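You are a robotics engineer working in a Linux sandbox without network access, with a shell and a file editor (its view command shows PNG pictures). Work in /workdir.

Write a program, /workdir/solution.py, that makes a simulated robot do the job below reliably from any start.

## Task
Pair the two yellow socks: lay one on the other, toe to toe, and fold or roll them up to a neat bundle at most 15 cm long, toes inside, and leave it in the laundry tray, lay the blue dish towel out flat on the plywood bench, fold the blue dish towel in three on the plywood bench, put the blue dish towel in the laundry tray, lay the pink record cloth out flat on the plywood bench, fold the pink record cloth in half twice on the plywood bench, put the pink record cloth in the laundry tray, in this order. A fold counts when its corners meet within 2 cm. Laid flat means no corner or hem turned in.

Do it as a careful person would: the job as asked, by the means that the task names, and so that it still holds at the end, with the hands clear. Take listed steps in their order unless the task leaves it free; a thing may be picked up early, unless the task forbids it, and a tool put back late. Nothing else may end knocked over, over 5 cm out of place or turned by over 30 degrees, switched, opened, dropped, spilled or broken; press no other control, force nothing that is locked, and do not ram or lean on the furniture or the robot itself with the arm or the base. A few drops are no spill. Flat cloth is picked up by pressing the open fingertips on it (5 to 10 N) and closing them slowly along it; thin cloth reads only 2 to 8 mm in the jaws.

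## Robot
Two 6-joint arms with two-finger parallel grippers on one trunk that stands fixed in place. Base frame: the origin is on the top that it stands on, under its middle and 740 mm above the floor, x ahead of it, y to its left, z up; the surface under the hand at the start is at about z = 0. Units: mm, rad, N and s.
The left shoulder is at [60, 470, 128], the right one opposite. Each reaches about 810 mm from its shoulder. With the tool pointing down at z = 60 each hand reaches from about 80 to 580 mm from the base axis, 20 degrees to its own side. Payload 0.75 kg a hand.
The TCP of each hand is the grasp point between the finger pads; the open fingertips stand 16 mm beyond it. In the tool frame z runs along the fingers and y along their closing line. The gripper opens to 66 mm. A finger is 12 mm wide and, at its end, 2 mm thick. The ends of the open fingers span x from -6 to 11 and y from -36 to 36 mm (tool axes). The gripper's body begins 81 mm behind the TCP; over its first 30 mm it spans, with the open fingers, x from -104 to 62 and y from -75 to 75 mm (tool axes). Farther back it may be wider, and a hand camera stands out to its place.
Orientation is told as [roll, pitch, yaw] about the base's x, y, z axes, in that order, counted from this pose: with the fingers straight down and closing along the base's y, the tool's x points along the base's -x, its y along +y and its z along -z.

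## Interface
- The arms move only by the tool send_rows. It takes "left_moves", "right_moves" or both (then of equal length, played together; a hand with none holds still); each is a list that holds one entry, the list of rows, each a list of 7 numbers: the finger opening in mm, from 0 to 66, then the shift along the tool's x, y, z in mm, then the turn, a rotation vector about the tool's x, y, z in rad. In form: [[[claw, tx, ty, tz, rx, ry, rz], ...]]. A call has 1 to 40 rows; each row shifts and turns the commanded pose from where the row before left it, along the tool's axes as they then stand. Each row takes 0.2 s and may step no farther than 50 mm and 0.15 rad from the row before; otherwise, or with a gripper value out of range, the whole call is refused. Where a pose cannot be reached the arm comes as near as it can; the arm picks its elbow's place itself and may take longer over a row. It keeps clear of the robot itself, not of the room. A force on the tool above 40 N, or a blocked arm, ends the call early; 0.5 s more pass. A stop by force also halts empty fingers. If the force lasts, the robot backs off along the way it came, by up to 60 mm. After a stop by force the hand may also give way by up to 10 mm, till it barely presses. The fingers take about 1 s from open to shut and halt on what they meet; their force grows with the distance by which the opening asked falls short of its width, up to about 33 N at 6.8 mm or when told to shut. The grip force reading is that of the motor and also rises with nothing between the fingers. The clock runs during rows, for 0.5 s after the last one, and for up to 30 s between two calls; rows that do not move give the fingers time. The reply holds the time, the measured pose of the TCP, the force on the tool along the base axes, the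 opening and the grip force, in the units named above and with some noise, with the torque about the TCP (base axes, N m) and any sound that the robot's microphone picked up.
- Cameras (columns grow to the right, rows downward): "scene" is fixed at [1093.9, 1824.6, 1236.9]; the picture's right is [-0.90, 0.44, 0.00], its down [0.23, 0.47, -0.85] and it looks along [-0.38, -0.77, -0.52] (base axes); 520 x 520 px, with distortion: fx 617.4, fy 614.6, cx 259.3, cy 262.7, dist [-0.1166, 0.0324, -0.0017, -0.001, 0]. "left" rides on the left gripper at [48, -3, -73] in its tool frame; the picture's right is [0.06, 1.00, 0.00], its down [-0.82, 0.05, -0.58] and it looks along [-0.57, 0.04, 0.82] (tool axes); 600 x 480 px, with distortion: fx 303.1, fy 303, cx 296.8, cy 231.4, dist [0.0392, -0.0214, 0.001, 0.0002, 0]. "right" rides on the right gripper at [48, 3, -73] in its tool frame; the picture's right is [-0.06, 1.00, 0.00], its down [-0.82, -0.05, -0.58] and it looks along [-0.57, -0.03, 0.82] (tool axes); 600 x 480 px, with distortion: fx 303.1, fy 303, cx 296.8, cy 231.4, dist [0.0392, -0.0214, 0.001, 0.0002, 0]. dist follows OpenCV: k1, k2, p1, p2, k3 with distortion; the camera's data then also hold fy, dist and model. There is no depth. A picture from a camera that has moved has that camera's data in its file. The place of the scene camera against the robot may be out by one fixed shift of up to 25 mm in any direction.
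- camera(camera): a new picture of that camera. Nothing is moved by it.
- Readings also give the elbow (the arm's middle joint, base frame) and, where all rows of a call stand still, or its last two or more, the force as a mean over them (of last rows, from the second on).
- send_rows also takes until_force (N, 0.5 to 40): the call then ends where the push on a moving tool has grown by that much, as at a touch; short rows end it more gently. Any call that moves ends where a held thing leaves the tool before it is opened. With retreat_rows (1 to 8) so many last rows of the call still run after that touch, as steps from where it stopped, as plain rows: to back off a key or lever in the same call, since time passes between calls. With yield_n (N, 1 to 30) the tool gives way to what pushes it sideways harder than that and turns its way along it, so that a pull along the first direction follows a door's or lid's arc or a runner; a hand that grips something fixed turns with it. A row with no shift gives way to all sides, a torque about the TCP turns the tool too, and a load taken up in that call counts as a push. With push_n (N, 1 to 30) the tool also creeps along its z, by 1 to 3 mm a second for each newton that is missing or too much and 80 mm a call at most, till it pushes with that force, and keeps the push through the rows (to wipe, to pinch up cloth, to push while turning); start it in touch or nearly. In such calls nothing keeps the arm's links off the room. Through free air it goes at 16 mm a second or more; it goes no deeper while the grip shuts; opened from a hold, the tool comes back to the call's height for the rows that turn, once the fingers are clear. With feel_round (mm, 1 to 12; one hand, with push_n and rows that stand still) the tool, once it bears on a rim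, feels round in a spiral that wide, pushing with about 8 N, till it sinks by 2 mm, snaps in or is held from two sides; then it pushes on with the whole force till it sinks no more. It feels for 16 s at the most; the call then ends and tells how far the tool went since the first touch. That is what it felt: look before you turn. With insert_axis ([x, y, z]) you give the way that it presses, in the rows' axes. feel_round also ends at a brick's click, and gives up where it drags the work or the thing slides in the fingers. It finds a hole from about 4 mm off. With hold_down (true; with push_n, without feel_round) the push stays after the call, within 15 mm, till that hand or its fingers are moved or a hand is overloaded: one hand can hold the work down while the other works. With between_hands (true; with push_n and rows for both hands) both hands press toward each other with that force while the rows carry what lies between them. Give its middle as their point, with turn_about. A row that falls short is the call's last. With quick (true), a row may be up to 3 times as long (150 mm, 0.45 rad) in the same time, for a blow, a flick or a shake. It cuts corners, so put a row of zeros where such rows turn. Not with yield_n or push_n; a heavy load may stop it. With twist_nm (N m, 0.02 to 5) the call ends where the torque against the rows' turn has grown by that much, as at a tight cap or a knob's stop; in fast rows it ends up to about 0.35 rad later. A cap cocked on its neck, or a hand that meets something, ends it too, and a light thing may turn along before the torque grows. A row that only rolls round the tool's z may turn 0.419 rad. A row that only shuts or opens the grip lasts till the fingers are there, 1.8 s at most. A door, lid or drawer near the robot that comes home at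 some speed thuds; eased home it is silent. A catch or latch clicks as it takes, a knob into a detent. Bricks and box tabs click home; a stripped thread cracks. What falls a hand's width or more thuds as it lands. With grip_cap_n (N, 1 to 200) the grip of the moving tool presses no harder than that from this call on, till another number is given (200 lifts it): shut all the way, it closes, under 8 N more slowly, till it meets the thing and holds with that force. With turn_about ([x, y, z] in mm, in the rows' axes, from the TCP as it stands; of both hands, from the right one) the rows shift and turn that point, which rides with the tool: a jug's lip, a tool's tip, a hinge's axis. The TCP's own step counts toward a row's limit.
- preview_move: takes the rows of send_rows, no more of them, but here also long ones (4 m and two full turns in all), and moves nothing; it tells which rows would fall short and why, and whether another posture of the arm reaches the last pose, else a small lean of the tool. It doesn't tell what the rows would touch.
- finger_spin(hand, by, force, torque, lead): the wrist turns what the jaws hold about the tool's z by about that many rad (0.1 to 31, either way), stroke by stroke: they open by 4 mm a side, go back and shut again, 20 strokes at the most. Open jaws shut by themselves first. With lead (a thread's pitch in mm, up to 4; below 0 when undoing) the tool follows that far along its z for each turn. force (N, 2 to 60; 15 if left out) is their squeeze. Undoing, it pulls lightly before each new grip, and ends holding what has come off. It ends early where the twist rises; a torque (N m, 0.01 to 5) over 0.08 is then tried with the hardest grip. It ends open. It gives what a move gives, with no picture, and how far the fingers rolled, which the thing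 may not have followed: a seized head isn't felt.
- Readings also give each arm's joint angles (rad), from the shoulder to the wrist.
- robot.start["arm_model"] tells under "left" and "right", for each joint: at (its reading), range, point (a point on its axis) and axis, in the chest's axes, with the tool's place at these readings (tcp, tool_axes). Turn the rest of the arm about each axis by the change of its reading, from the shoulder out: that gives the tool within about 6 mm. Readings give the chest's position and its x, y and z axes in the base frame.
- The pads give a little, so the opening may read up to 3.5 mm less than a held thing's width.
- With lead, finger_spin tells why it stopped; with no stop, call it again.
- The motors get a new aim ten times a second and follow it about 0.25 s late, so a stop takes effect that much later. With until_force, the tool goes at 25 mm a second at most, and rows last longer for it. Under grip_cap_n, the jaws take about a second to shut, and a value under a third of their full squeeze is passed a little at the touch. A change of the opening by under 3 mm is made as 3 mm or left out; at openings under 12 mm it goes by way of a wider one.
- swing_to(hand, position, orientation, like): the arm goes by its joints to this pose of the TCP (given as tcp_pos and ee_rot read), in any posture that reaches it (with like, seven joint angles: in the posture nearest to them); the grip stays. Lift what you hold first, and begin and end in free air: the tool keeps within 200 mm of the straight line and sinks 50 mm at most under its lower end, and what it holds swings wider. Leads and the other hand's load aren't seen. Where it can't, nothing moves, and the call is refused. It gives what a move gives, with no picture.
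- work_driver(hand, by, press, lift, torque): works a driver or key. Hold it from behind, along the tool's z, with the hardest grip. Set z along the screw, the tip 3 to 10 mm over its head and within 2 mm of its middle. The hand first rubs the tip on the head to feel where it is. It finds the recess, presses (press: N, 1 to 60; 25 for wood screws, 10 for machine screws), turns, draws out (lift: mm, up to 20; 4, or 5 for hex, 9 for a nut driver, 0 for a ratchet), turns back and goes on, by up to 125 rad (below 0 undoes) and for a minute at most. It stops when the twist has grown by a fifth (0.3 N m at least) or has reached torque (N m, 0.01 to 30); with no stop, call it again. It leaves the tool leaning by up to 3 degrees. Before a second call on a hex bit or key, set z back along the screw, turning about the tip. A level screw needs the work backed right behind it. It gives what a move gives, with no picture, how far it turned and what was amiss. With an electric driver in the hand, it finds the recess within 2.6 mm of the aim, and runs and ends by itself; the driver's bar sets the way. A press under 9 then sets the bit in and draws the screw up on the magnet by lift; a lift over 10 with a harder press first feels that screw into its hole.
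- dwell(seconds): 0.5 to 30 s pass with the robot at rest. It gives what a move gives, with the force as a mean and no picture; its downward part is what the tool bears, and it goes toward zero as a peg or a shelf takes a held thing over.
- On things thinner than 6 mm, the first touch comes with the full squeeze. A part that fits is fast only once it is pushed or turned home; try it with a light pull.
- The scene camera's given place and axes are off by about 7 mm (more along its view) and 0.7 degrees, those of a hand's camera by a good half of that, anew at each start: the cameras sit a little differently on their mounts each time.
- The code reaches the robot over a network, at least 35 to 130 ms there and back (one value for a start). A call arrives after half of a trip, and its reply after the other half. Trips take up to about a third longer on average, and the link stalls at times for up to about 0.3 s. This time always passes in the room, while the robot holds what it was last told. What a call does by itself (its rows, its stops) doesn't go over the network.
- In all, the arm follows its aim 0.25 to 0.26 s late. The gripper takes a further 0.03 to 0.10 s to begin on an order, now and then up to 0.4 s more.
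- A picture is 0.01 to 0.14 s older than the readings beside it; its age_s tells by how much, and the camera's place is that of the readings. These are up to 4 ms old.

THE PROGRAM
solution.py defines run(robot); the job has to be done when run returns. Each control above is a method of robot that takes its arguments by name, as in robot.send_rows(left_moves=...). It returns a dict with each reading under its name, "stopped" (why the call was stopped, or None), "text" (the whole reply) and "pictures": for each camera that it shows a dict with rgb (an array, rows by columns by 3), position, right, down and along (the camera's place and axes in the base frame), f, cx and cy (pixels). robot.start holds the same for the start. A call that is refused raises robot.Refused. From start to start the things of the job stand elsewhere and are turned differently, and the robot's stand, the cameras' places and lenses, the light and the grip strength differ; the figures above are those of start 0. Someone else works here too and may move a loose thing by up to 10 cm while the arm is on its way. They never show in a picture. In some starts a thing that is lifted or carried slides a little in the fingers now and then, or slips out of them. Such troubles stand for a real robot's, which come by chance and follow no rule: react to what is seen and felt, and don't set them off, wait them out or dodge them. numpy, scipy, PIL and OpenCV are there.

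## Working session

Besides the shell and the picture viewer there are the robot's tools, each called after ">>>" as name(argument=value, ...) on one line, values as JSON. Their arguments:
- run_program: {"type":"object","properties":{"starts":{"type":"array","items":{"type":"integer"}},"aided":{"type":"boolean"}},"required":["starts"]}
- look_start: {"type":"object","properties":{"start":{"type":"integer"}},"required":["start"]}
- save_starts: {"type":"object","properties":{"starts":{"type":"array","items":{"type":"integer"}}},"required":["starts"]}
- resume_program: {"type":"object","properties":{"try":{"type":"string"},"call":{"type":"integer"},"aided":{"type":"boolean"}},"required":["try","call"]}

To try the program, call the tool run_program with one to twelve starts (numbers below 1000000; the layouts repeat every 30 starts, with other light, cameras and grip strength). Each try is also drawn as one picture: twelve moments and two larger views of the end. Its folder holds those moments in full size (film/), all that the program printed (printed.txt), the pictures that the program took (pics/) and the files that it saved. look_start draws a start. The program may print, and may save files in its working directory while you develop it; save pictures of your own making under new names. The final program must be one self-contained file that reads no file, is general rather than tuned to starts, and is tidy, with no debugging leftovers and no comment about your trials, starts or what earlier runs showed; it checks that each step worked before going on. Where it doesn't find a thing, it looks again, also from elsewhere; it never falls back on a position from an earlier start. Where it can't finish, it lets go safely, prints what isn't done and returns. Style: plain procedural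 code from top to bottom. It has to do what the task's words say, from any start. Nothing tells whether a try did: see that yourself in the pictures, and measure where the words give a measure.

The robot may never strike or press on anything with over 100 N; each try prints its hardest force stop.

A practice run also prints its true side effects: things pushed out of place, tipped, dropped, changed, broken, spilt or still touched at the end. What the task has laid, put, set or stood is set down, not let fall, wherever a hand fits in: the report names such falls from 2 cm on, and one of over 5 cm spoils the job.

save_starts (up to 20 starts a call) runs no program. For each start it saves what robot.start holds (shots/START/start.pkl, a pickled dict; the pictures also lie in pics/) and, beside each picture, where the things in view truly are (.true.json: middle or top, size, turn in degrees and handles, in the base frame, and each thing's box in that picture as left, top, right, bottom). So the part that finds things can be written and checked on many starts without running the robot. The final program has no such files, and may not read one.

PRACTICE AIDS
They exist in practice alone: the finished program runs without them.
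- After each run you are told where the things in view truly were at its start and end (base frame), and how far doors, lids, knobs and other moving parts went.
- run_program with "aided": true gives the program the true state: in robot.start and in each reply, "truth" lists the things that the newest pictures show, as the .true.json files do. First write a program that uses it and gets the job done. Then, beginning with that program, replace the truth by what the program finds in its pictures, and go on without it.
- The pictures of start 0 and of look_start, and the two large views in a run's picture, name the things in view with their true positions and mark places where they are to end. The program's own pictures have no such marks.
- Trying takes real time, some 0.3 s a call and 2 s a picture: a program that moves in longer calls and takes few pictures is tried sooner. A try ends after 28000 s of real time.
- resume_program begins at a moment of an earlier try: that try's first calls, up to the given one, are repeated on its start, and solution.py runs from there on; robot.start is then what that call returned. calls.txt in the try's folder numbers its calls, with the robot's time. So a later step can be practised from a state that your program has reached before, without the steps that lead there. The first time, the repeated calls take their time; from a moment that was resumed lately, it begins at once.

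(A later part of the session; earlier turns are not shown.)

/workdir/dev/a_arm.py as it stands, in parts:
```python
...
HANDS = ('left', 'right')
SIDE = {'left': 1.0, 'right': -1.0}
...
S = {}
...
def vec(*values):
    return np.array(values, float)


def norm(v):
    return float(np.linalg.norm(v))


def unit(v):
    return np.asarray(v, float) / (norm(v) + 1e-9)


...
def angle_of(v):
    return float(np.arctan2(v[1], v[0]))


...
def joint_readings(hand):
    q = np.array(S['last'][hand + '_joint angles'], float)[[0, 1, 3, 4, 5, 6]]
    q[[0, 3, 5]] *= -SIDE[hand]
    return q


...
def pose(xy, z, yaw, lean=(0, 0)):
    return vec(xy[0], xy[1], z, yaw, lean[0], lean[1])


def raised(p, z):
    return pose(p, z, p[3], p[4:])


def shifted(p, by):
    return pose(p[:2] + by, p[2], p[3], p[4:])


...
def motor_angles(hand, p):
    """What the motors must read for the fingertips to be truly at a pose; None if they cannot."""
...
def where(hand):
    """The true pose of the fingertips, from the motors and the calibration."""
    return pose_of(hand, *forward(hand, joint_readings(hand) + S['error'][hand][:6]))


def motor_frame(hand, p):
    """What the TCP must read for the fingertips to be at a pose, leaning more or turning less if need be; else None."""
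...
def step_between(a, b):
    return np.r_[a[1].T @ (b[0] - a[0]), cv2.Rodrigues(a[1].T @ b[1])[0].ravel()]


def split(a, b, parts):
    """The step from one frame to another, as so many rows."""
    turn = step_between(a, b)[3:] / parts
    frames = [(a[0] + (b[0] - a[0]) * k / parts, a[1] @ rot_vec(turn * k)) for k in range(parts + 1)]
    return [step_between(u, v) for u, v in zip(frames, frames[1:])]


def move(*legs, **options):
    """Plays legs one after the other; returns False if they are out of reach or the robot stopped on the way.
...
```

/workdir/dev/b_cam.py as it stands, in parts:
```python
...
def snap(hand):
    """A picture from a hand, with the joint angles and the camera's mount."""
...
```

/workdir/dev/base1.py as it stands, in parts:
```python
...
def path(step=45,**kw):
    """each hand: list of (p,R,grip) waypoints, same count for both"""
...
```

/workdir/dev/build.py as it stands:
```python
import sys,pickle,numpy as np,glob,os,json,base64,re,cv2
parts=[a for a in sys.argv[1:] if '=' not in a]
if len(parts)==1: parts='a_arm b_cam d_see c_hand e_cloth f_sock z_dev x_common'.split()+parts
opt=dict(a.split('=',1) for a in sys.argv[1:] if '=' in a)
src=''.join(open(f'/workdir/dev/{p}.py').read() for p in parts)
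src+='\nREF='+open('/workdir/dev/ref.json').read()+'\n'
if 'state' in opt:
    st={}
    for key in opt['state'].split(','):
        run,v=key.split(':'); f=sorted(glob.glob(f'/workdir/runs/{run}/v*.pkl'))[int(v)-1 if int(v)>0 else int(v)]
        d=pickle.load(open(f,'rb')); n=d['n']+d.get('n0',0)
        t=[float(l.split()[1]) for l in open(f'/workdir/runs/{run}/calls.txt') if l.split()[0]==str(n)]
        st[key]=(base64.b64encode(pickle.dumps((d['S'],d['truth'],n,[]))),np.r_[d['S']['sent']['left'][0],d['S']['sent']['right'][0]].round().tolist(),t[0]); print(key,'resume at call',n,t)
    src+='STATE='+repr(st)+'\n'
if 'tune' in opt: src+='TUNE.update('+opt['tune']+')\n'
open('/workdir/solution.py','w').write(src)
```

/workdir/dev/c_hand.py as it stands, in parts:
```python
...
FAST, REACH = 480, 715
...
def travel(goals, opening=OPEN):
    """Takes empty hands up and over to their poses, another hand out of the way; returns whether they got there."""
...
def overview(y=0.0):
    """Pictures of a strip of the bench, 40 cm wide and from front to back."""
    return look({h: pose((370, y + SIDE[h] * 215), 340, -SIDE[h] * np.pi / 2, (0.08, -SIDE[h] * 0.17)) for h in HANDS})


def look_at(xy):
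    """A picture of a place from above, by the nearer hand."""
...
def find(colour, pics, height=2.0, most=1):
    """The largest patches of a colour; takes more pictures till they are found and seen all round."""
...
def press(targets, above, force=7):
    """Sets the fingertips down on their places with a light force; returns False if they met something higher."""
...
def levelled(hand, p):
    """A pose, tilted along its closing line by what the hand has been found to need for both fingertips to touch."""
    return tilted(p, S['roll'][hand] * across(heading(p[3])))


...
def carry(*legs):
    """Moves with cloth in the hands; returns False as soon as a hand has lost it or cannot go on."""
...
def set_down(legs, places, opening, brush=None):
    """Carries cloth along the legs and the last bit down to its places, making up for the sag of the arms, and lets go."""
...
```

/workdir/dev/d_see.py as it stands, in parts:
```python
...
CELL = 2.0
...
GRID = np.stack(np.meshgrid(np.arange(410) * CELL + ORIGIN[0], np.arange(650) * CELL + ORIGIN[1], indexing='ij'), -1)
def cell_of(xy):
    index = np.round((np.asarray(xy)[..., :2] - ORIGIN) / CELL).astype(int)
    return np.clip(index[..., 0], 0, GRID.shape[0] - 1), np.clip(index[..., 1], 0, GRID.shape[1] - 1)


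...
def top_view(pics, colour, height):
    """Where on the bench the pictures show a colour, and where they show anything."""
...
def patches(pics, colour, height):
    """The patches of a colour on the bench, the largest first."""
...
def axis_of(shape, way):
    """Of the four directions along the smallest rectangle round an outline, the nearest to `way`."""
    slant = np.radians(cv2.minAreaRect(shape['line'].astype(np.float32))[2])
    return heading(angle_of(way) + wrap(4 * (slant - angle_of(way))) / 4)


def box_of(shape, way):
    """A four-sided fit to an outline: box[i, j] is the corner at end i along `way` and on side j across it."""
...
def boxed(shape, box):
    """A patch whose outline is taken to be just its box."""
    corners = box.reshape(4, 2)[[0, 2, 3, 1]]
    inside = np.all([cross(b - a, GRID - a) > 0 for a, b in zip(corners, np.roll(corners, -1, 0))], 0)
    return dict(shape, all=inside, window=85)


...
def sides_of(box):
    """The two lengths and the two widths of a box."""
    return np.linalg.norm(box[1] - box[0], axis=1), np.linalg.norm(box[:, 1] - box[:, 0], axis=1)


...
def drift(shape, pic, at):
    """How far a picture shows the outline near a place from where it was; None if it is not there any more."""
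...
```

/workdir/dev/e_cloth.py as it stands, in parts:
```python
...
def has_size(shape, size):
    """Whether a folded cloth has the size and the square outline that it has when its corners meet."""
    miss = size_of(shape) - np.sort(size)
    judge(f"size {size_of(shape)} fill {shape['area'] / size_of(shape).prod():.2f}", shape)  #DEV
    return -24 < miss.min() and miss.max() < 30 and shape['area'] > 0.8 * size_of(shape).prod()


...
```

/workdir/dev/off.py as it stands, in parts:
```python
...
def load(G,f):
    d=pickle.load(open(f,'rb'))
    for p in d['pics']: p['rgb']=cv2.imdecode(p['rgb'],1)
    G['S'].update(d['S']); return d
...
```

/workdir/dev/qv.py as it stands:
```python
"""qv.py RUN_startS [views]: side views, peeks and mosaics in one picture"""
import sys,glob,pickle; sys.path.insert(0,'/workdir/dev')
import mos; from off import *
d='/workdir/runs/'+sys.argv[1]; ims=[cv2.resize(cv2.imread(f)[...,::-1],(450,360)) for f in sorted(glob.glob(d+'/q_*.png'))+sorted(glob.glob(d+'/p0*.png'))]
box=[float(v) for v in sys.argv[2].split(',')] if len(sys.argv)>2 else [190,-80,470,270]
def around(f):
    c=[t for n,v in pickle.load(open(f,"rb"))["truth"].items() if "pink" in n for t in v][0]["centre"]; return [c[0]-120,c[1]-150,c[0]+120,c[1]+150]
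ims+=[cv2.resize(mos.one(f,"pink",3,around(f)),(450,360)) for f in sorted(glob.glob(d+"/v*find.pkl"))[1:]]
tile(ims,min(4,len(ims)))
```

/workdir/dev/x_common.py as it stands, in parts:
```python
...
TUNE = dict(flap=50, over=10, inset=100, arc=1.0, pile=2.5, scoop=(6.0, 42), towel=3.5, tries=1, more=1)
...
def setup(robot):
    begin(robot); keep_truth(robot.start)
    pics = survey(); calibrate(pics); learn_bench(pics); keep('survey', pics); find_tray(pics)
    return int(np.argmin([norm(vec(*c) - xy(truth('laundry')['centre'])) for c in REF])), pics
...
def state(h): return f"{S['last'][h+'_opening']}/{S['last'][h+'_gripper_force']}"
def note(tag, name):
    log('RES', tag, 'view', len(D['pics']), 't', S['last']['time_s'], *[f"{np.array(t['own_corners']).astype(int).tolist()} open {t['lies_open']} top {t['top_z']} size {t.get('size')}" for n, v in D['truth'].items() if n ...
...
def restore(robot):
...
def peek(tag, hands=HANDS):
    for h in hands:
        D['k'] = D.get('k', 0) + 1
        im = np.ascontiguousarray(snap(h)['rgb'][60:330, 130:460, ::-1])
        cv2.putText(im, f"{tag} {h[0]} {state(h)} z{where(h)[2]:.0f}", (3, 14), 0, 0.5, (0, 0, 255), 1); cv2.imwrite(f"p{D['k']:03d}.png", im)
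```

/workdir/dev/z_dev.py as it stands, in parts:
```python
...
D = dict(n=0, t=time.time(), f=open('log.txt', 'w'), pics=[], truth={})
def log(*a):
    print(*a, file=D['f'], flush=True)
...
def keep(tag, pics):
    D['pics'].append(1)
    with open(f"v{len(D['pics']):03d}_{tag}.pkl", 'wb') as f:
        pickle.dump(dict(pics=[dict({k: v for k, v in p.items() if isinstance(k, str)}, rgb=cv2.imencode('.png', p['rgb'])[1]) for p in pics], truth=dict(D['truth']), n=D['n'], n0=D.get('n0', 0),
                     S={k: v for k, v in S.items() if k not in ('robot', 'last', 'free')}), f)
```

```bash
cd /workdir/dev; cat off.py dry.py; cat > t23.py <<'EOF'
import sys,glob,pickle; sys.path.insert(0,'/workdir/dev')
from off import *
for f in sorted(glob.glob('/workdir/runs/02[468]_start*/v001_survey.pkl')):
    d=pickle.load(open(f,'rb')); b=d['S']['bench']
    print(f.split('/')[3],[int(GRID[cell_of((x,0))[0],:,1][b[cell_of((x,0))[0]]].min()) for x in (250,330,400,480,560)],end=' | ')
S.update(d['S'])
for x in (280,340,400,460,520):
    print('\n',x,[(None if motor_angles('right',pose((x,y),z,0,(0,l))) is None else motor_angles('right',pose((x,y),z,0,(0,l)))[3:].round(1).tolist()) for y,z,l in ((-610,60,1.2),(-553,0,1.2),(-553,0,1.35),(-480,70,.5),(-400,60,-.4),(-345,10,-.75))])
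EOF
python3 t23.py
```

```text
"""offline helpers: load the parts and saved pictures"""
import pickle,glob,cv2,numpy as np,os
def parts(*names):
    G={'trace_move':lambda*a:0,'trace_snap':lambda*a:0,'log':print,'show':lambda*a,**k:0}
    for n in names: exec(compile(open(f'/workdir/dev/{n}.py').read(),n,'exec'),G)
    return G
def load(G,f):
    d=pickle.load(open(f,'rb'))
    for p in d['pics']: p['rgb']=cv2.imdecode(p['rgb'],1)
    G['S'].update(d['S']); return d
def tile(ims,k,name='/workdir/pics/v.png',rgb=True):
    h=max(i.shape[0] for i in ims); w=max(i.shape[1] for i in ims); a=[]
    for i in ims:
        c=np.zeros((h,w,3),np.uint8); c[:i.shape[0],:i.shape[1]]=i if i.ndim==3 else i[...,None]; a.append(c)
    while len(a)%k: a.append(a[0]*0)
    im=np.vstack([np.hstack(a[i:i+k]) for i in range(0,len(a),k)]); cv2.imwrite(name,im[...,::-1] if rgb else im)
def mosaic(G,pics,z=2.):
    t=0;w=0
    for p in pics:
        rgb,wt=G['warped'](p,z); t=t+rgb*wt[...,None]; w=w+wt
    return np.ascontiguousarray(np.clip(t/(w[...,None]+1e-12),0,255).astype(np.uint8))
def px(G,p,k=1): 
    q=((np.asarray(p)[...,:2]-G['ORIGIN'])/G['CELL']+0.5)*k-0.5; return np.round(q[...,::-1]).astype(np.int32)
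def free(G):
    f=np.full((480,600),255,np.uint8)
    for o in G['FINGER_OUTLINES']: cv2.fillPoly(f,[np.array(o)],0)
    G['S']['free']=dict(left=f,right=f)
"""dry run against a kinematic stand-in with a still, painted bench, to catch crashes"""
import sys,pickle,json,os,numpy as np,runpy,cv2
from scipy.spatial.transform import Rotation as Rot
s=sys.argv[1]; st=pickle.load(open(f'/workdir/shots/{s}/start.pkl','rb'))
st['truth']=json.load(open(f'/workdir/shots/{s}/pics/000_scene.true.json'))['things']
os.makedirs('/tmp/dry',exist_ok=True); os.chdir('/tmp/dry')
g=runpy.run_path('/workdir/solution.py'); G=g['run'].__globals__
R0=np.diag([-1.,1,-1])
bench=np.zeros((900,1400,3),np.uint8); bench[:]=(190,160,115)
def paint(pts,c): cv2.fillPoly(bench,[np.int32([(y+700,x) for x,y in pts])],c)
paint([(280,280),(630,280),(630,600),(280,600)],(225,225,225))
for a in sys.argv[2:]:
    if a=='blue': paint([(160,-130),(560,-130),(560,145),(160,145)],(60,100,160)); paint([(250,-200),(330,-200),(330,-380),(250,-380)],(175,95,115))
    if a=='pink': paint([(190,-65),(440,-65),(440,185),(190,185)],(175,95,115))
    if a=='half': paint([(212,-95),(342,-95),(342,165),(212,165)],(175,95,115))
    if a=='heap': paint([(520,-180),(620,-240),(600,-400),(550,-447),(500,-330)],(60,100,160)); paint([(250,-200),(330,-170),(350,-380),(250,-380)],(175,95,115))
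    if a=='sock':
        paint([(250,-200),(330,-200),(330,-380),(250,-380)],(175,95,115))
        cv2.polylines(bench,[np.int32([(y+700,x) for x,y in [(420,-165),(330,-51),(400,120)]])],False,(200,160,50),75)
        cv2.polylines(bench,[np.int32([(y+700,x) for x,y in [(170,-30),(180,230)]])],False,(200,160,50),65)
def frames(r,h): return np.array(r[h+'_tcp_pos'],float),Rot.from_euler('xyz',r[h+'_ee_rot']).as_matrix()@R0
class Robot:
    Refused=RuntimeError
    def __init__(s): s.start=st; s.r=dict(st,text='')
    def send_rows(s,**k):
        r=dict(s.r)
        for h in ('left','right'):
            for row in k.get(h+'_moves',[[]])[0]:
                m=3 if k.get('quick') else 1
                assert np.linalg.norm(row[1:4])<=50*m and np.linalg.norm(row[4:])<=0.15*m and 0<=row[0]<=66,row
                p,R=frames(r,h); p=p+R@row[1:4]; R=R@Rot.from_rotvec(row[4:]).as_matrix()
                r[h+'_tcp_pos']=p; r[h+'_ee_rot']=Rot.from_matrix(R@R0).as_euler('xyz'); q=G['inverse'](h,p,R); q[[0,3,5]]*=-G['SIDE'][h]
                r[h+'_joint angles']=np.insert(q,2,0); r[h+'_opening']=max(row[0],2); r[h+'_contact_force']=[0,0,10]; r[h+'_gripper_force']=20*(row[0]==0)
        r['time_s']=round(r['time_s']+0.55+0.2*len(k.get('left_moves',k.get('right_moves'))[0]),1); s.r=r; return r
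    def camera(s,camera):
        if camera=='scene': return st
        c=dict(st['pictures'][camera]); p0,R_0=frames(st,camera); p,R=frames(s.r,camera); M=R@R_0.T
        c['position']=p+M@(np.array(c['position'])-p0)
        for k in ('right','down','along'): c[k]=M@c[k]
        u,v=np.meshgrid(np.arange(600.),np.arange(480.)); d=((u-c['cx'])/c['f'])[...,None]*c['right']+((v-c['cy'])/c['f'])[...,None]*c['down']+c['along']
        P=c['position']+d*(c['position'][2]/np.maximum(-d[...,2:],1e-3)); c['dist']=[0]*5
        c['rgb']=cv2.remap(bench,np.float32(P[...,1]+700),np.float32(P[...,0]),1)
        return dict(pictures={camera:c},truth=st['truth'])
def cal(p):
    f=np.full((480,600),255,np.uint8)
    for o in G['FINGER_OUTLINES']: cv2.fillPoly(f,[np.array(o)],0)
    G['S']['free']=dict(left=f,right=f)
G['calibrate']=cal; G['keep']=lambda*a:0
def lw(p): G['S']['wood']={h:np.log(np.array([192,117])/162) for h in ('left','right')}
G['learn_bench']=lambda p:(lw(p),G['S'].update(bench=np.ones((410,650),bool)))
g['run'](Robot())Traceback (most recent call last):
  File "/workdir/dev/t23.py", line 5, in <module>
    print(f.split('/')[3],[int(GRID[cell_of((x,0))[0],:,1][b[cell_of((x,0))[0]]].min()) for x in (250,330,400,480,560)],end=' | ')
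                               ^^^^
NameError: name 'GRID' is not defined
```

```bash
cd /workdir/dev; sed -i "s/^from off import \*/from off import *\nglobals().update(parts('a_arm','b_cam','d_see'))/" t23.py; python3 t23.py
```

```text
026_start61 [-558, -560, -562, -562, -562] | 026_start62 [-562, -560, -558, -556, -554] | 026_start65 [-550, -548, -548, -546, -546] | 026_start66 [-552, -556, -558, -560, -558] | 026_start67 [-548, -548, -548, -548, -548] | 026_start71 [-554, -554, -552, -550, -548] | 026_start72 [-546, -550, -550, -550, -550] | 026_start74 [-562, -562, -560, -560, -560] | 026_start77 [-550, -550, -550, -550, -550] | 026_start80 [-552, -554, -556, -556, -556] | 026_start83 [-566, -568, -568, -570, -564] | 026_start84 [-552, -552, -552, -552, -550] | 028_start109 [-548, -550, -550, -550, -550] | 028_start110 [-546, -550, -552, -552, -552] | 028_start123 [-550, -550, -550, -550, -550] | 028_start126 [-556, -556, -556, -556, -556] | 028_start128 [-554, -554, -554, -554, -552] | 028_start130 [-562, -562, -560, -560, -556] | 028_start131 [-548, -548, -548, -548, -548] | 028_start134 [-560, -560, -560, -560, -558] | 028_start136 [-562, -564, -566, -564, -562] | 028_start143 [-564, -566, -566, -566, -562] | 028_start144 [-558, -558, -556, -554, -552] | 028_start147 [-556, -556, -554, -554, -554] | 
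 280 [[0.6, 1.8, -1.2], [0.6, 1.6, -1.3], [0.7, 1.7, -1.3], [0.5, 1.2, -0.7], [-0.3, 1.2, 0.7], [-0.4, 1.4, 1.1]]

 340 [[0.7, 1.9, -1.1], [0.7, 1.6, -1.2], [0.8, 1.8, -1.2], [0.5, 1.2, -0.6], [-0.4, 1.2, 0.6], [-0.5, 1.4, 1.0]]

 400 [[0.8, 1.9, -1.0], [0.8, 1.7, -1.1], [0.9, 1.8, -1.1], [0.5, 1.2, -0.6], [-0.4, 1.2, 0.6], [-0.6, 1.4, 0.9]]

 460 [[0.9, 1.9, -0.8], [0.9, 1.7, -0.9], [1.0, 1.8, -0.9], [0.5, 1.3, -0.5], [-0.4, 1.3, 0.5], [-0.6, 1.5, 0.8]]

 520 [[1.0, 2.0, -0.6], [1.0, 1.8, -0.8], [1.1, 1.9, -0.7], [0.5, 1.4, -0.4], [-0.4, 1.4, 0.4], [-0.6, 1.6, 0.6]]
```

```bash
cd /workdir/dev; mkdir -p old8; cp a_arm.py b_cam.py c_hand.py d_see.py e_cloth.py f_sock.py g_run.py old8/
cat > x13.py <<'EOF'
def bench_edge(pics):
    """How far to the right the bench reaches at the place where cloths are folded over."""
    wood = ndimage.binary_closing(top_view(pics, 'wood', 0.0)[0], iterations=2)
    (first, last), (_, inside) = cell_of(np.array([[FOLD_X - 130, 0], [FOLD_X + 130, -500]]))
    ends = inside - np.argmin(wood[first:last, inside::-1], axis=1)
    return float(GRID[0, int(np.median(ends[ends < inside - 5])), 1] + CELL / 2)
FOLD_X = 400.0
def slide(at, way, goal):
    start = levelled('right', pose(at, 0, angle_of(way) - np.pi / 2))
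    if not (travel({'right': raised(start, 80)}, TUNE['span']) and press({'right': start}, 25, 5)):
        return
    peek('press', ['right'])
    aim = S['aim']['right']; was = where('right')
    end = pose(goal, aim[2], 0.0, aim[4:])
    move({'right': end, 'speed': TUNE['v']}, {'rows': 2}, push_n=TUNE['push'])
    log('RES slid', was, where('right'), S['last']['right_contact_force'], S['last']['text'][-300:].replace('\n', ' / '))
    peek('slid', ['right']); note('laid slid', 'pink')
    S['robot'].dwell(seconds=0.5)
    move({'right': raised(S['aim']['right'], 70), 'speed': 150}, {'rows': 2})
def fold_at_edge(shape):
    edge = bench_edge(look_at(vec(FOLD_X, -500))); log('RES edge', edge)
    box = box_of(shape, vec(0, 1)); inward = unit((box[1] - box[0]).sum(0)); length = sides_of(box)[0].mean()
    slide(box[0].mean(0) + 90 * inward, inward, vec(FOLD_X, edge - TUNE['hang'] + 90))
    pics = look_at(vec(FOLD_X, -440))
    shape = patches(pics, 'pink', 4.0)[0]; keep('find', pics); edge2 = bench_edge(pics)
    box = box_of(shape, vec(0, 1)); inward = unit((box[1] - box[0]).sum(0))
    near, far = box[:, 0] + TUNE['inset'] * unit((box[:, 1] - box[:, 0]).sum(0))
    note(f"fold {box.reshape(4, 2).round(0).tolist()} here {edge2} {length:.0f}", 'pink')
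    tips = far - inward * (far[1] - edge + 8) / inward[1]
    depth = length - norm(far - tips); yaw = angle_of(inward) - np.pi / 2
    log('RES depth', depth, tips)
    grip = pose(tips, 3, yaw, TUNE['tilt'] * inward)
    out = raised(shifted(grip, -55 * inward), -10)
    travel({'right': raised(out, 110)})
    move({'right': out, 'speed': 200}, {'rows': 1})
    peek('before', ['right'])
    lag = np.r_[(where('right') - out)[:3], 0, 0, 0]
    move({'right': raised(grip, -8) - lag, 'speed': 100}, {'rows': 1})
    peek('in', ['right']); lag = np.r_[(where('right') - S['aim']['right'])[:3], 0, 0, 0]
    move({'right': grip - lag, 'grip': {'right': 0}, 'rows': 5}, {'rows': 2})
    start = where('right'); log('RES shut', start - grip, state('right')); peek('shut', ['right'])
    depth = length - (far - start[:2]) @ inward
    goal = far - (depth - TUNE['over']) * inward; half = norm(goal - start[:2]) / 2
    def stage(share, rise, lean):
        return {'right': pose(start[:2] + share * (goal - start[:2]), 5 + rise * half, yaw, lean * inward), 'speed': 120}
    carry(stage(0.04, 0.25, 1.0), stage(0.2, 0.62, 0.6), stage(0.45, 0.8, 0.1), stage(0.68, 0.66, -0.35), {'rows': 1})
    slid = drift(dict(boxed(shape, box), window=25), snap('right'), far)
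    note(f"over {slid}", 'pink'); peek('over', ['right'])
    goal = goal + (0 if slid is None else slid @ inward) * inward
    place = pose(goal, TUNE['z'], yaw, -TUNE['back'] * inward)
    D['peek'] = 1
    set_down([{'right': raised(shifted(place, -10 * inward), 32), 'speed': 120}], {'right': place}, TUNE['open'], inward if TUNE['brush'] else None)
    snap('right'); note(f"laid {goal}", 'pink')
    return find('pink', look_at(vec(FOLD_X, -380)), 7.0)[0]
def main(robot):
    key, pics = restore(robot) if 'STATE' in globals() else setup(robot); log('RES', TUNE)
    shape = find('pink', overview(60), 6.0)[0]; has_size(shape, (1, 1))
    shape = fold_at_edge(shape); has_size(shape, (1, 1))
    way = axis_of(shape, vec(0, 1))
    slide(shape['centre'], way, vec(380, 20))
    shape = find('pink', look_at(vec(380, 20)), 7.0)[0]; has_size(shape, (1, 1))
TUNE.update(span=60, v=120, push=6, hang=40, inset=70, tilt=1.2, over=0, z=9, back=0.7, open=20, brush=1)
EOF
python3 build.py x13 && python3 dry.py 0 half; grep RES /tmp/dry/log.txt | cut -c1-160 | tail -12; python3 build.py x13 state=028_start126:16
```

```text
crashed, see log
RES tray (array([454., 432.]), np.float64(0.0)) 0.54 [488.0, 440.0, 18.0] 85.0
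RES {'flap': 50, 'over': 0, 'inset': 70, 'arc': 1.0, 'pile': 2.5, 'scoop': (6.0, 42), 'towel': 3.5, 'tries': 1, 'more': 1, 'span': 60, 'v': 120, 'push': 6, 'han
RES size [130. 262.] fill 1.01 sides [[130.0, 130.0], [259.0, 263.0]] off [[74, -273], [48, -199], [63, -82], [46, -202]] view 0 t 12.5 [[416, -369, 1], [390, -
RES edge -597.0
RES slid [275.73  -8.72  -3.    -0.     0.     0.  ] [ 400. -547.   -3.   -0.    0.    0.] [0, 0, 10] 
RES laid slid view 0 t 23.4 [[416, -369, 1], [390, -295, 1], [405, -178, 1], [388, -298, 36]] open 0.28 top 55.0 size None
RES crashed AttributeError: 'Robot' object has no attribute 'dwell'
RES end wall 19:33:48
028_start126:16 resume at call 115 [150.9]
```

```bash
cd /workdir/dev; sed -i '/dwell/d' x13.py; sed -i "s/bench=np.zeros((900,1400,3),np.uint8); bench\[:\]=(190,160,115)/bench=np.zeros((900,1400,3),np.uint8); bench[:]=(190,160,115); bench[:,:150]=(90,90,95)/" dry.py; sed -i "s/    if a=='heap'/    if a=='edge': paint([(335,-590),(465,-590),(465,-330),(335,-330)],(175,95,115))\n    if a=='heap'/" dry.py
python3 build.py x13 && python3 dry.py 0 edge; grep RES /tmp/dry/log.txt | cut -c1-130 | tail -14; python3 build.py x13 state=028_start126:16
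```

```text
RES edge -551.0
RES slid [ 396.98 -490.46   -3.      0.      0.      0.  ] [ 400. -501.   -3.   -0.    0.    0.] [0, 0, 10] 
RES laid slid view 0 t 17.2 [[416, -369, 1], [390, -295, 1], [405, -178, 1], [388, -298, 36]] open 0.28 top 55.0 size None
RES fold [[464.0, -588.0], [336.0, -588.0], [464.0, -332.0], [336.0, -332.0]] here -551.0 259 view 0 t 20.4 [[416, -369, 1], [390,
RES depth 32.4911684683569 [ 394. -559.]
RES shut [ 0. -0. -0. -0.  0.  0.] 2/20
RES over [-6.  2.] view 0 t 30.0 [[416, -369, 1], [390, -295, 1], [405, -178, 1], [388, -298, 36]] open 0.28 top 55.0 size None
RES down {'right': array([ 0.,  0., -3.])}
RES laid [ 394.   -362.49] view 0 t 34.4 [[416, -369, 1], [390, -295, 1], [405, -178, 1], [388, -298, 36]] open 0.28 top 55.0 size
RES size [128. 258.] fill 1.01 sides [[128.0, 128.0], [256.0, 256.0]] off [[-46, -37], [56, 37], [-57, 154], [54, 34]] view 0 t 37
RES slid [ 395.1  -460.63   -8.     -0.     -0.      0.  ] [380.  20.  -8.  -0.  -0.   0.] [0, 0, 10] 
RES laid slid view 0 t 45.5 [[416, -369, 1], [390, -295, 1], [405, -178, 1], [388, -298, 36]] open 0.28 top 55.0 size None
RES size [130. 256.] fill 1.01 sides [[128.0, 128.0], [257.0, 253.0]] off [[-46, -34], [56, 36], [-57, 157], [54, 33]] view 0 t 51
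RES end wall 19:33:59
028_start126:16 resume at call 115 [150.9]
```

>>> resume_program(try="028_start126", call=115, aided=true)

```text
start 126: the program ran to its end; ended at 201 s after 48 calls; force stops 0; side effects: none; picture: runs/032_start126/film.png
truly, at the start (base frame, mm): wash tray top [464.0, 410.0, 4.0], turned 85.0 degrees; yellow sock middle [526.0, 46.0, 3.0], its own corners (two of the hem, then the upper outer ends) [[635.0, 196.0, 6.0], [452.0, 85.0, 2.0], [464.0, -139.0, 3.0], [539.0, -130.0, 6.0]], the middle of its top edge [548.0, 67.0, 2.0], 100% lying open; yellow sock middle [158.0, 211.0, 14.0], its own corners (two of the hem, then the upper outer ends) [[106.0, 230.0, 7.0], [214.0, 196.0, 1.0], [221.0, 246.0, 2.0], [221.0, 182.0, 13.0]], the middle of its top edge [129.0, 195.0, 22.0], 38% lying open; blue dish towel middle [578.0, -303.0, 24.0], its own corners [[550.0, -447.0, 1.0], [510.0, -336.0, 1.0], [518.0, -180.0, 1.0], [544.0, -315.0, 45.0]], 21% lying open; plywood bench top [310.0, 50.0, 0.0], turned 90.0 degrees; pink record cloth middle [339.0, -301.0, 15.0], its own corners [[437.0, -355.0, 1.0], [380.0, -302.0, 1.0], [311.0, -188.0, 1.0], [304.0, -273.0, 19.0]], 33% lying open; laundry tray middle [464.0, 410.0, 18.0], turned 85.0 degrees
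truly, at the end (base frame, mm): wash tray top [464.0, 410.0, 4.0], turned 85.0 degrees; yellow sock middle [567.0, 470.0, 17.0], its own corners (two of the hem, then the upper outer ends) [[577.0, 498.0, 5.0], [523.0, 433.0, 5.0], [580.0, 470.0, 6.0], [611.0, 460.0, 6.0]], the middle of its top edge [586.0, 451.0, 50.0], 37% lying open; yellow sock middle [553.0, 494.0, 35.0], its own corners (two of the hem, then the upper outer ends) [[501.0, 481.0, 12.0], [587.0, 516.0, 17.0], [538.0, 520.0, 14.0], [591.0, 533.0, 22.0]], the middle of its top edge [556.0, 467.0, 35.0], 30% lying open; blue dish towel middle [578.0, -303.0, 24.0], its own corners [[550.0, -447.0, 1.0], [510.0, -336.0, 1.0], [518.0, -180.0, 1.0], [544.0, -315.0, 45.0]], 21% lying open; plywood bench top [310.0, 50.0, 0.0], turned 90.0 degrees; pink record cloth middle [392.0, 15.0, 5.0], its own corners [[336.0, 102.0, 2.0], [338.0, 100.0, 8.0], [345.0, 95.0, 6.0], [310.0, -68.0, 1.0]], 35% lying open; teal mailer left inner wall middle [300.0, -428.0, -168.0], turned to 0.0 degrees (shut 90.0, open 0.0); laundry tray middle [464.0, 410.0, 18.0], turned 85.0 degrees
truly, parts that move: teal mailer left inner wall turns from 90 (shut) to 0 (open) degrees: 0 at the start, 0 to 0 on the way, 0 at the end; teal mailer left wall top turns from 90 (shut) to 0 (open) degrees: 0 at the start, 0 to 0 on the way, 0 at the end; teal mailer left front ear turns from 90 (shut) to 0 (open) degrees: -0 at the start, -0 to -0 on the way, -0 at the end; teal mailer left outer wall turns from 90 (shut) to 0 (open) degrees: -0 at the start, -0 to -0 on the way, -0 at the end; teal mailer front wall turns from 90 (shut) to 0 (open) degrees: 0 at the start, 0 to 0 on the way, 0 at the end
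```

```bash
cd /workdir/dev; R=$(ls -d ../runs/*_start126 | tail -1); echo $R; grep -v '^\[.*cam ' $R/log.txt | cut -c1-330 | tail -70; python3 qv.py $(basename $R)
```

```text
../runs/032_start126
RES restored 028_start126:16 wall 19:34:52
RES {'flap': 50, 'over': 0, 'inset': 70, 'arc': 1.0, 'pile': 2.5, 'scoop': (6.0, 42), 'towel': 3.5, 'tries': 1, 'more': 1, 'span': 60, 'v': 120, 'push': 6, 'hang': 40, 'tilt': 1.2, 'z': 9, 'back': 0.7, 'open': 20, 'brush': 1}
[1] rows=5 t=152.6 real=5  | l [372. 273. 336.] [-1.57  0.07 -0.15] lag[ 2. -3. -4.] Fz=5.7 op=66.0/0.1 | r [ 369. -160.  339.] [1.56 0.08 0.18] lag[-1. -5.  0.] Fz=-7.2 op=66.0/0.0
[4] rows=5 t=154.4 real=14  | l [197. 112. 320.] [-1.21  0.01  0.01] lag[-4. -1. -0.] Fz=-7.3 op=66.0/0.0 | r [ 269. -441.  258.] [ 0.31 -0.01  0.02] lag[-1. -2. -3.] Fz=3.2 op=66.0/0.1
RES size [133.32 268.31] fill 0.99 sides [[129.0, 133.0], [267.0, 263.0]] off [[9, -2], [14, -5], [8, 0], [10, 3]] view 3 t 154.4 [[226, 183, 2], [231, 180, 11], [229, -82, 10], [231, -79, 1]] open 0.51 top 11.0 size None
[6] rows=3 t=155.8 real=18  | r [ 363. -500.  314.] [-0.08 -0.    0.02] lag[-2. -4. -6.] Fz=-4.4 op=66.0/0.0
RES edge -553.0
[8] rows=7 t=157.8 real=25  | l [270. 439. 261.] [-0.3 -0.  -0. ] lag[-1. -1.  0.] Fz=3.9 op=60.0/0.1 | r [281.   5.  82.] [ 0.02 -0.    0.01] lag[-4. -3.  2.] Fz=-0.2 op=60.0/0.1
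[9] rows=1 t=158.6 real=27  | r [283.   8.  34.] [0.01 0.   0.01] lag[-2. -1.  7.] Fz=0.9 op=60.0/0.0
[10] rows=3 t=159.7 real=31  | r [284.   8.   4.] [0.01 0.   0.01] lag[-1.  2.  6.] Fz=2.5 op=60.0/0.1
[11] rows=2 t=160.7 real=38  | r [284.   8.   1.] [0.01 0.   0.01] lag[-1.  2.  8.] Fz=9.0 op=60.2/0.3
[13] rows=24 t=166.1 real=73  | r [ 400. -496.    3.] [0.01 0.01 0.03] lag[-0.  7. 10.] Fz=7.9 op=59.5/0.0
RES slid [284.42   8.05   0.88   0.01   0.     0.01] [ 400.25 -495.83    2.79    0.01    0.01    0.03] [-4.9, 3.2, 7.9] ipper_force: 0.0 / right_joint angles: [-0.086, 0.182, 0.0, 2.093, 0.033, 0.812, -0.066] / right_elbow: [172.2, -480.0, 411.9] / right joints allow a turn about the tool's z of: [3.142, -2.967] / chest position
RES laid slid view 4 t 166.1 [[346, -315, 2], [350, -318, 11], [349, -579, -15], [352, -572, -18]] open 0.52 top 11.0 size None
[15] rows=5 t=167.7 real=84  | r [ 395. -500.   67.] [ 0.   -0.03  0.02] lag[-5.  3. -3.] Fz=-4.5 op=60.0/0.1
[16] rows=5 t=169.3 real=90  | r [ 364. -449.  327.] [ 0.09 -0.01  0.02] lag[-2. -6.  7.] Fz=-5.5 op=66.0/0.1
RES fold [[460.0, -559.0], [331.0, -555.0], [467.0, -321.0], [337.0, -317.0]] here -553.0 265 view 6 t 169.3 [[347, -316, 2], [351, -319, 11], [345, -570, -25], [348, -560, -28]] open 0.49 top 11.0 size None
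RES depth 22.5750428168204 [ 390.77 -561.  ]
[18] rows=5 t=171.0 real=96  | r [ 387. -615.  112.] [-0.04  0.03  1.22] lag[-2.  2.  2.] Fz=0.2 op=66.0/0.0
[19] rows=4 t=172.4 real=99  | r [ 388. -612.   -6.] [-0.03  0.03  1.23] lag[-2.  5.  3.] Fz=3.1 op=66.0/0.1
[21] rows=4 t=173.8 real=105  | r [ 390. -561.  -15.] [-0.04  0.02  1.24] lag[-3.  5. -3.] Fz=-4.9 op=66.0/0.0
[23] rows=7 t=175.8 real=117  | r [ 391. -563.    2.] [-0.03  0.02  1.24] lag[-2.  3. -4.] Fz=-3.3 op=1.8/22.7
RES shut [ 0.58 -2.06 -0.72 -0.   -0.01  0.04] 1.8/22.7
[25] rows=14 t=179.3 real=143  | r [ 391. -411.   85.] [-0.02 -0.01 -0.32] lag[-4. -1.  7.] Fz=-2.0 op=1.7/22.8
    drift right [-4.  2.] 0.97
RES over [-4.  2.] view 6 t 179.3 [[347, -316, 2], [351, -319, 11], [354, -393, 76], [383, -567, 4]] open 0.41 top 85.0 size None
[28] rows=4 t=180.8 real=156  | r [ 392. -347.   39.] [-0.02 -0.02 -0.68] lag[-4. -0.  8.] Fz=-0.1 op=1.7/22.8
[29] rows=2 t=181.8 real=163  | r [ 397. -340.   12.] [-0.02 -0.03 -0.69] lag[-3. -2. 10.] Fz=2.6 op=1.7/23.1
RES down {'right': array([ 1., -2.,  3.])}
[31] rows=9 t=184.4 real=175  | r [ 397. -291.   75.] [-0.02 -0.02  0.01] lag[-5. -1. -1.] Fz=-3.3 op=19.7/0.1
RES laid [ 396.44 -337.54] view 6 t 184.4 [[348, -305, 2], [350, -308, 8], [355, -318, 6], [323, -453, 1]] open 0.35 top 36.0 size None
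[33] rows=5 t=186.0 real=180  | r [ 366. -392.  319.] [ 0.26 -0.02  0.02] lag[-0. -4. -1.] Fz=-4.2 op=66.0/0.1
[35] rows=3 t=187.3 real=185  | r [ 286. -503.  325.] [-0.12  0.    0.02] lag[ 2. -6.  5.] Fz=2.6 op=66.0/0.0
RES size [151.61 195.31] fill 0.78 sides [[150.0, 140.0], [208.0, 156.0]] off [[4, 11], [6, 8], [11, -2], [7, 69]] view 9 t 187.3 [[348, -305, 2], [350, -308, 8], [355, -318, 6], [323, -453, 1]] open 0.35 top 36.0 size None
[37] rows=4 t=188.9 real=190  | r [ 393. -398.   88.] [-0.01 -0.    0.02] lag[-2. -2.  9.] Fz=3.1 op=59.8/0.1
[38] rows=1 t=189.6 real=193  | r [ 393. -397.   36.] [-0.01 -0.    0.02] lag[-1. -1. 10.] Fz=2.2 op=59.8/0.0
[39] rows=3 t=190.8 real=198  | r [ 393. -396.    6.] [-0.01 -0.    0.02] lag[-0.  0. 10.] Fz=2.3 op=59.8/0.1
[40] rows=2 t=191.7 real=203  | r [ 394. -395.    4.] [-0.02  0.    0.02] lag[ 0.  0. 12.] Fz=6.4 op=59.8/0.4
[42] rows=20 t=196.3 real=235  | r [385.  17.   2.] [0.   0.01 0.01] lag[ 5. -4. 11.] Fz=7.8 op=60.1/0.8
RES slid [ 394.17 -395.3     3.77   -0.02    0.      0.02] [385.33  16.61   1.53   0.     0.01   0.01] [-3.5, -8.4, 7.8] 1 / right_gripper_force: 0.8 / right_joint angles: [0.986, 1.002, 0.0, 0.644, -0.009, 1.436, 1.04] / right_elbow: [217.2, -233.0, 240.1] / right joints allow a turn about the tool's z of: [1.92, -4.014] / ches
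RES laid slid view 9 t 196.3 [[336, 102, 2], [338, 100, 8], [344, 94, 6], [312, -68, 1]] open 0.35 top 27.0 size None
[44] rows=5 t=197.9 real=243  | r [378.  17.  53.] [0.   0.02 0.02] lag[ -2.  -3. -16.] Fz=-3.7 op=59.8/0.2
[45] rows=8 t=200.3 real=248  | l [331.  88. 315.] [-0.95  0.09 -0.11] lag[-1.  0. -1.] Fz=-7.8 op=66.0/0.1 | r [ 269. -444.  255.] [ 0.3  -0.    0.02] lag[-1. -4. -6.] Fz=0.6 op=65.8/0.1
[47] rows=2 t=201.4 real=254  | l [296. 157. 314.] [-0.93  0.    0.02] lag[ 2. -6. -5.] Fz=5.5 op=66.0/0.0
RES size [152.63 204.34] fill 0.76 sides [[141.0, 211.0], [175.0, 248.0]] off [[3, 44], [5, 42], [12, 37], [-2, 48]] view 12 t 201.4 [[336, 102, 2], [338, 100, 8], [345, 95, 6], [310, -68, 1]] open 0.35 top 28.0 size None
RES end wall 19:39:06
```

View /workdir/pics/v.png

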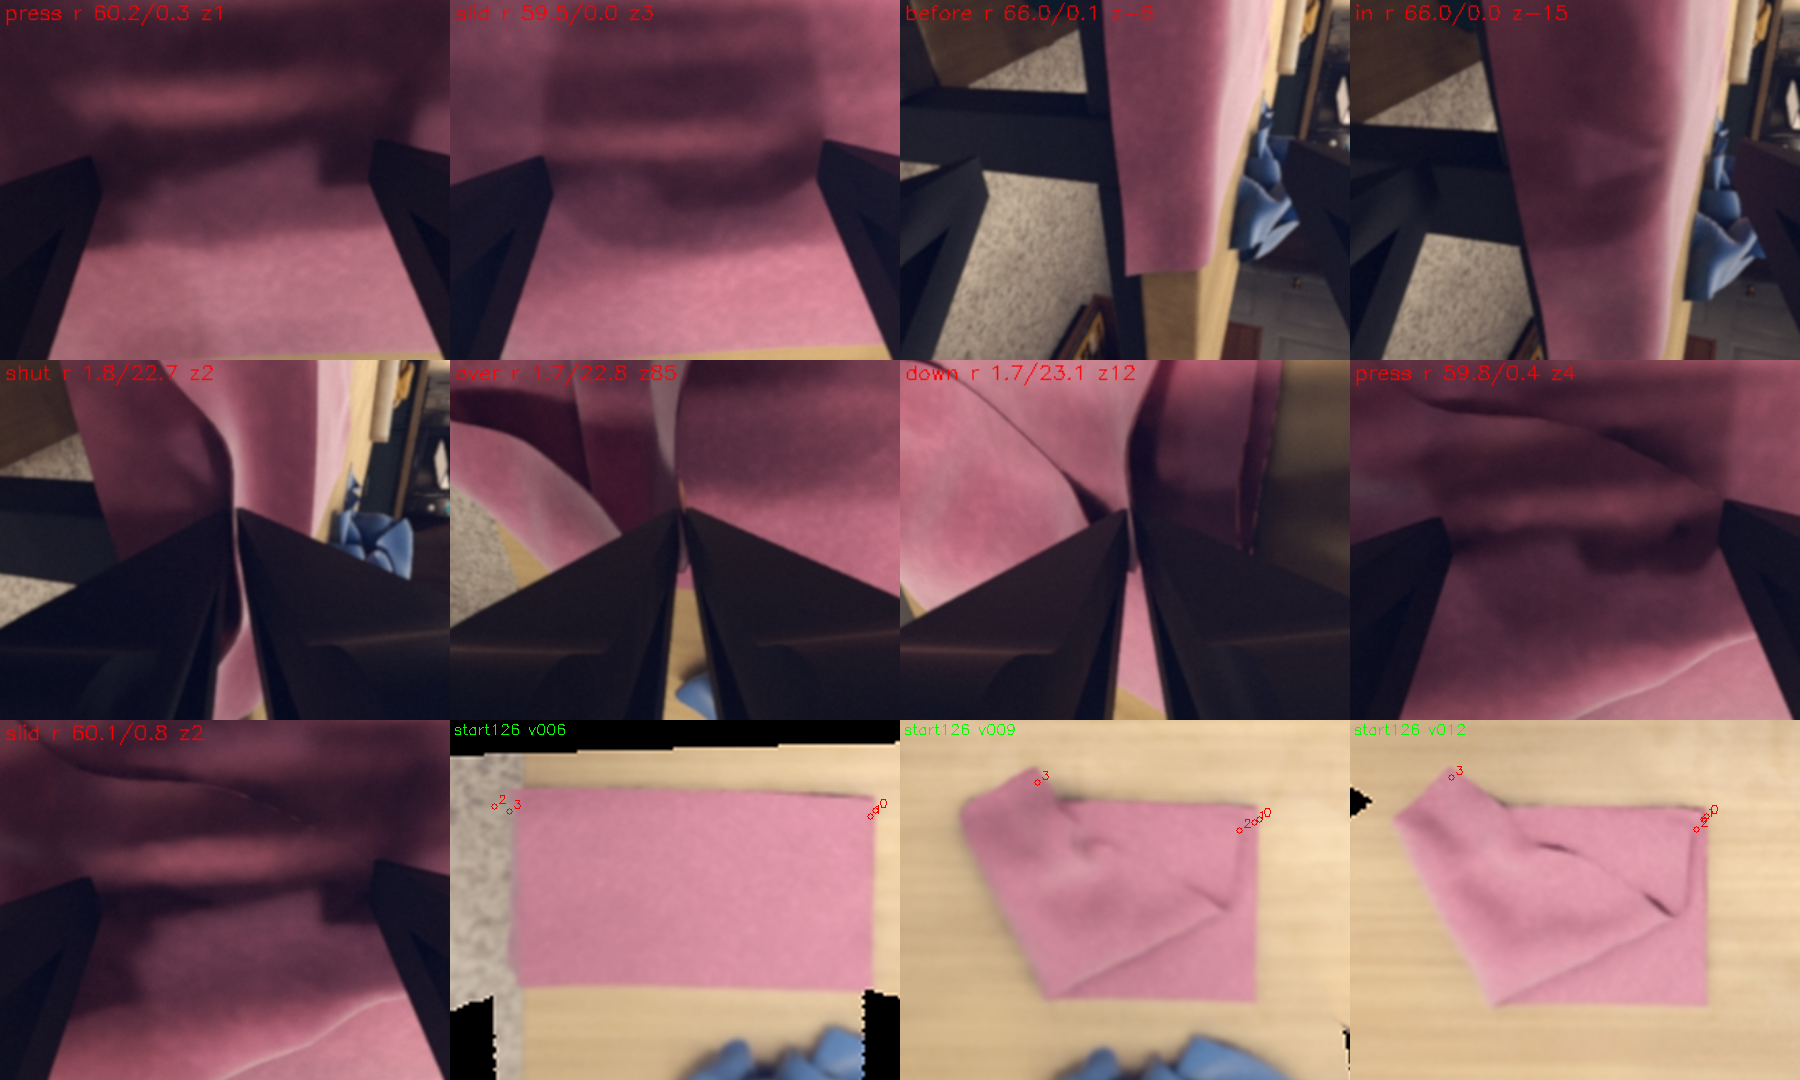

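```bash
cd /workdir; grep -l preview dev/*.py; grep -rhoE "(out of reach|fall short|falls short|too near|other arm|itself)[^|]{0,200}" runs/*/log.txt runs/*/printed.txt 2>/dev/null | sed 's/[0-9.-]\+/N/g' | sort | uniq -c | sort -rn | head -12; grep -n -B3 -A12 preview dev/x[1-5].py dev/r[123].py | cut -c1-220 | head -90
```

```text
     20 out of reach, approached as far as the arm can: row N (row N: the arm would meet the other arm; short by N mm and N rad) stops so far: N, the hardest at N N 
     17 out of reach, approached as far as the arm can: row N (row N: the arm would meet the other arm; short by N mm and N rad) 
     16 other arm; short by N mm and N rad) stops so far: N, the hardest at N N 
     15 other arm); the commanded pose is now the measured one left hand out of reach, approached as far as the arm can: row N (row N: the arm would meet the other arm; short by N mm and N rad) right hand out o
     13 out of reach, approached as far as the arm can: row N (row N: the arm would meet the other arm; short by N mm and N rad) right hand out of reach, approached as far as the arm can: row N (row N: the arm wou
     13 other arm); the commanded pose is now the measured one 
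      9 other arm; short by N mm and N rad) stops so far: N, the hardest at N N stopped in row N (left hand): the arm was blocked (hand on the other arm); the commanded pose is now the measured one 
      6 out of reach, approached as far as the arm can: row N (row N: the arm would meet the other arm; short by N mm and N rad) right hand out of reach, approached as far as the arm can: row N (row N: the arm
      5 other arm; short by N mm and N rad) stops so far: N, the hardest at N N stopped in row N (left hand): the arm was blocked (arm near the other arm); the commanded pose is now the measured one 
      4 out of reach, approached as far as the arm can: row N (row N: the arm would meet the robot's body; short by N mm and N rad) 
      4 out of reach, approached as far as the arm can: row N (row N: the arm would meet the other arm; short by N mm and N rad) stops so far: N 
      4 other arm; short by N mm and N rad) stops so far: N, the hardest at N N stopped in row N (right hand): the arm was blocked (hand on the other arm); the commanded pose is now the measured one 
```

```bash
cd /workdir/dev; cat > x14.py <<'EOF'
import re
def pair(gap, yaw, lean, x=380, z=150):
    return {h: pose((x, SIDE[h] * gap / 2), z, -SIDE[h] * yaw, (0, -SIDE[h] * lean)) for h in HANDS}
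def main(robot):
    key, pics = restore(robot)
    first = True
    for yaw in (np.pi / 2, -np.pi / 2):
        for lean in (0.2, 0.4, 0.55, 0.7, 0.85):
            if not move({**pair(300, yaw, lean), 'grip': dict.fromkeys(HANDS, 44), 'speed': FAST}): log('RES no', yaw, lean); continue
            rows = {h: [] for h in HANDS}; sent = dict(S['sent']); gaps = list(range(200, 0, -10))
            for gap in gaps:
                for h, p in pair(gap, yaw, lean).items():
                    f = motor_frame(h, p); rows[h].append(np.r_[44, step_between(sent[h], f)].round(5).tolist()); sent[h] = f
            r = robot.preview_move(left_moves=[rows['left']], right_moves=[rows['right']])
            if first: log('RES', r['text'][:900]); first = False
            k = re.findall(r'row (\d+)', r['text'])
            log('RES', round(yaw, 1), lean, 'short at', gaps[int(k[0]) - 1] if k else None, r['text'][:260].replace('\n', ' / '))
        move({**pair(500, 0, 0, z=250), 'speed': FAST})
EOF
python3 build.py x14 state=028_start126:16
```

```text
028_start126:16 resume at call 115 [150.9]
```

>>> resume_program(try="028_start126", call=115, aided=true)

```text
start 126: the program ran to its end; ended at 164 s after 22 calls; force stops 0; side effects: none; picture: runs/033_start126/film.png
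truly, at the start (base frame, mm): wash tray top [464.0, 410.0, 4.0], turned 85.0 degrees; yellow sock middle [526.0, 46.0, 3.0], its own corners (two of the hem, then the upper outer ends) [[635.0, 196.0, 6.0], [452.0, 85.0, 2.0], [464.0, -139.0, 3.0], [539.0, -130.0, 6.0]], the middle of its top edge [548.0, 67.0, 2.0], 100% lying open; yellow sock middle [158.0, 211.0, 14.0], its own corners (two of the hem, then the upper outer ends) [[106.0, 230.0, 7.0], [214.0, 196.0, 1.0], [221.0, 246.0, 2.0], [221.0, 182.0, 13.0]], the middle of its top edge [129.0, 195.0, 22.0], 38% lying open; blue dish towel middle [578.0, -303.0, 24.0], its own corners [[550.0, -447.0, 1.0], [510.0, -336.0, 1.0], [518.0, -180.0, 1.0], [544.0, -315.0, 45.0]], 21% lying open; plywood bench top [310.0, 50.0, 0.0], turned 90.0 degrees; pink record cloth middle [339.0, -301.0, 15.0], its own corners [[437.0, -355.0, 1.0], [380.0, -302.0, 1.0], [311.0, -188.0, 1.0], [304.0, -273.0, 19.0]], 33% lying open; laundry tray middle [464.0, 410.0, 18.0], turned 85.0 degrees
truly, at the end (base frame, mm): wash tray top [464.0, 410.0, 4.0], turned 85.0 degrees; yellow sock middle [567.0, 470.0, 17.0], its own corners (two of the hem, then the upper outer ends) [[577.0, 498.0, 5.0], [523.0, 433.0, 5.0], [580.0, 470.0, 6.0], [611.0, 460.0, 6.0]], the middle of its top edge [586.0, 451.0, 50.0], 37% lying open; yellow sock middle [553.0, 494.0, 35.0], its own corners (two of the hem, then the upper outer ends) [[501.0, 481.0, 12.0], [587.0, 516.0, 17.0], [538.0, 520.0, 14.0], [591.0, 533.0, 22.0]], the middle of its top edge [556.0, 467.0, 35.0], 30% lying open; blue dish towel middle [578.0, -303.0, 24.0], its own corners [[550.0, -447.0, 1.0], [510.0, -336.0, 1.0], [518.0, -180.0, 1.0], [544.0, -315.0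, 45.0]], 21% lying open; plywood bench top [310.0, 50.0, 0.0], turned 90.0 degrees; pink record cloth middle [289.0, 51.0, 2.0], its own corners [[226.0, 183.0, 2.0], [231.0, 180.0, 11.0], [229.0, -82.0, 10.0], [231.0, -79.0, 1.0]], 51% lying open; laundry tray middle [464.0, 410.0, 18.0], turned 85.0 degrees
truly, parts that move: teal mailer left inner wall turns from 90 (shut) to 0 (open) degrees: 0 at the start, 0 to 0 on the way, 0 at the end
```

```bash
cd /workdir/dev; R=$(ls -d ../runs/*_start126 | tail -1); grep -v '^\[' $R/log.txt | cut -c1-700 | tail -40
```

```text
RES restored 028_start126:16 wall 19:42:33
RES left hand would fall short: row 11 (row 11: the arm would meet the other arm; short by 4.0 mm and 0.0 rad; another posture of the arm reaches the last pose)
RES 1.6 0.2 short at 100 left hand would fall short: row 11 (row 11: the arm would meet the other arm; short by 4.0 mm and 0.0 rad; another posture of the arm reaches the last pose)
RES 1.6 0.4 short at None every row is in reach
RES 1.6 0.55 short at None every row is in reach
RES 1.6 0.7 short at None every row is in reach
RES 1.6 0.85 short at None every row is in reach
RES -1.6 0.2 short at None every row is in reach
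RES -1.6 0.4 short at None every row is in reach
RES -1.6 0.55 short at None every row is in reach
RES -1.6 0.7 short at None every row is in reach
RES -1.6 0.85 short at None every row is in reach
RES end wall 19:43:05
```

```bash
cd /workdir/dev; cat > x14.py <<'EOF'
import re
def one(h, y, yaw, lean, x=380, z=150):
    return pose((x, y), z, -SIDE[h] * yaw, (0, -SIDE[h] * lean))
def main(robot):
    key, pics = restore(robot)
    for yaw in (np.pi / 2, -np.pi / 2):
        for lean in (0.1, 0.3, 0.45, 0.6, 0.75, 0.9):
            if not move({'left': one('left', 260, yaw, lean), 'right': one('right', -40, yaw, lean), 'grip': dict.fromkeys(HANDS, 44), 'speed': FAST}): log('RES no', yaw, lean); continue
            rows = []; sent = S['sent']['left']; gaps = list(range(250, -10, -10))
            for gap in gaps:
                f = motor_frame('left', one('left', gap - 40, yaw, lean)); rows.append(np.r_[44, step_between(sent, f)].round(5).tolist()); sent = f
            r = robot.preview_move(left_moves=[rows])
            k = re.findall(r'row (\d+)', r['text'])
            log('RES', round(yaw, 1), lean, 'short at', gaps[int(k[0]) - 1] if k else None, where('left')[3:], where('right')[3:], joint_readings('left'), r['text'][:130].replace('\n', ' / '))
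        move({'left': one('left', 300, 0, 0, z=250), 'right': one('right', -300, 0, 0, z=250), 'speed': FAST})
EOF
python3 build.py x14 state=028_start126:16
```

```text
028_start126:16 resume at call 115 [150.9]
```

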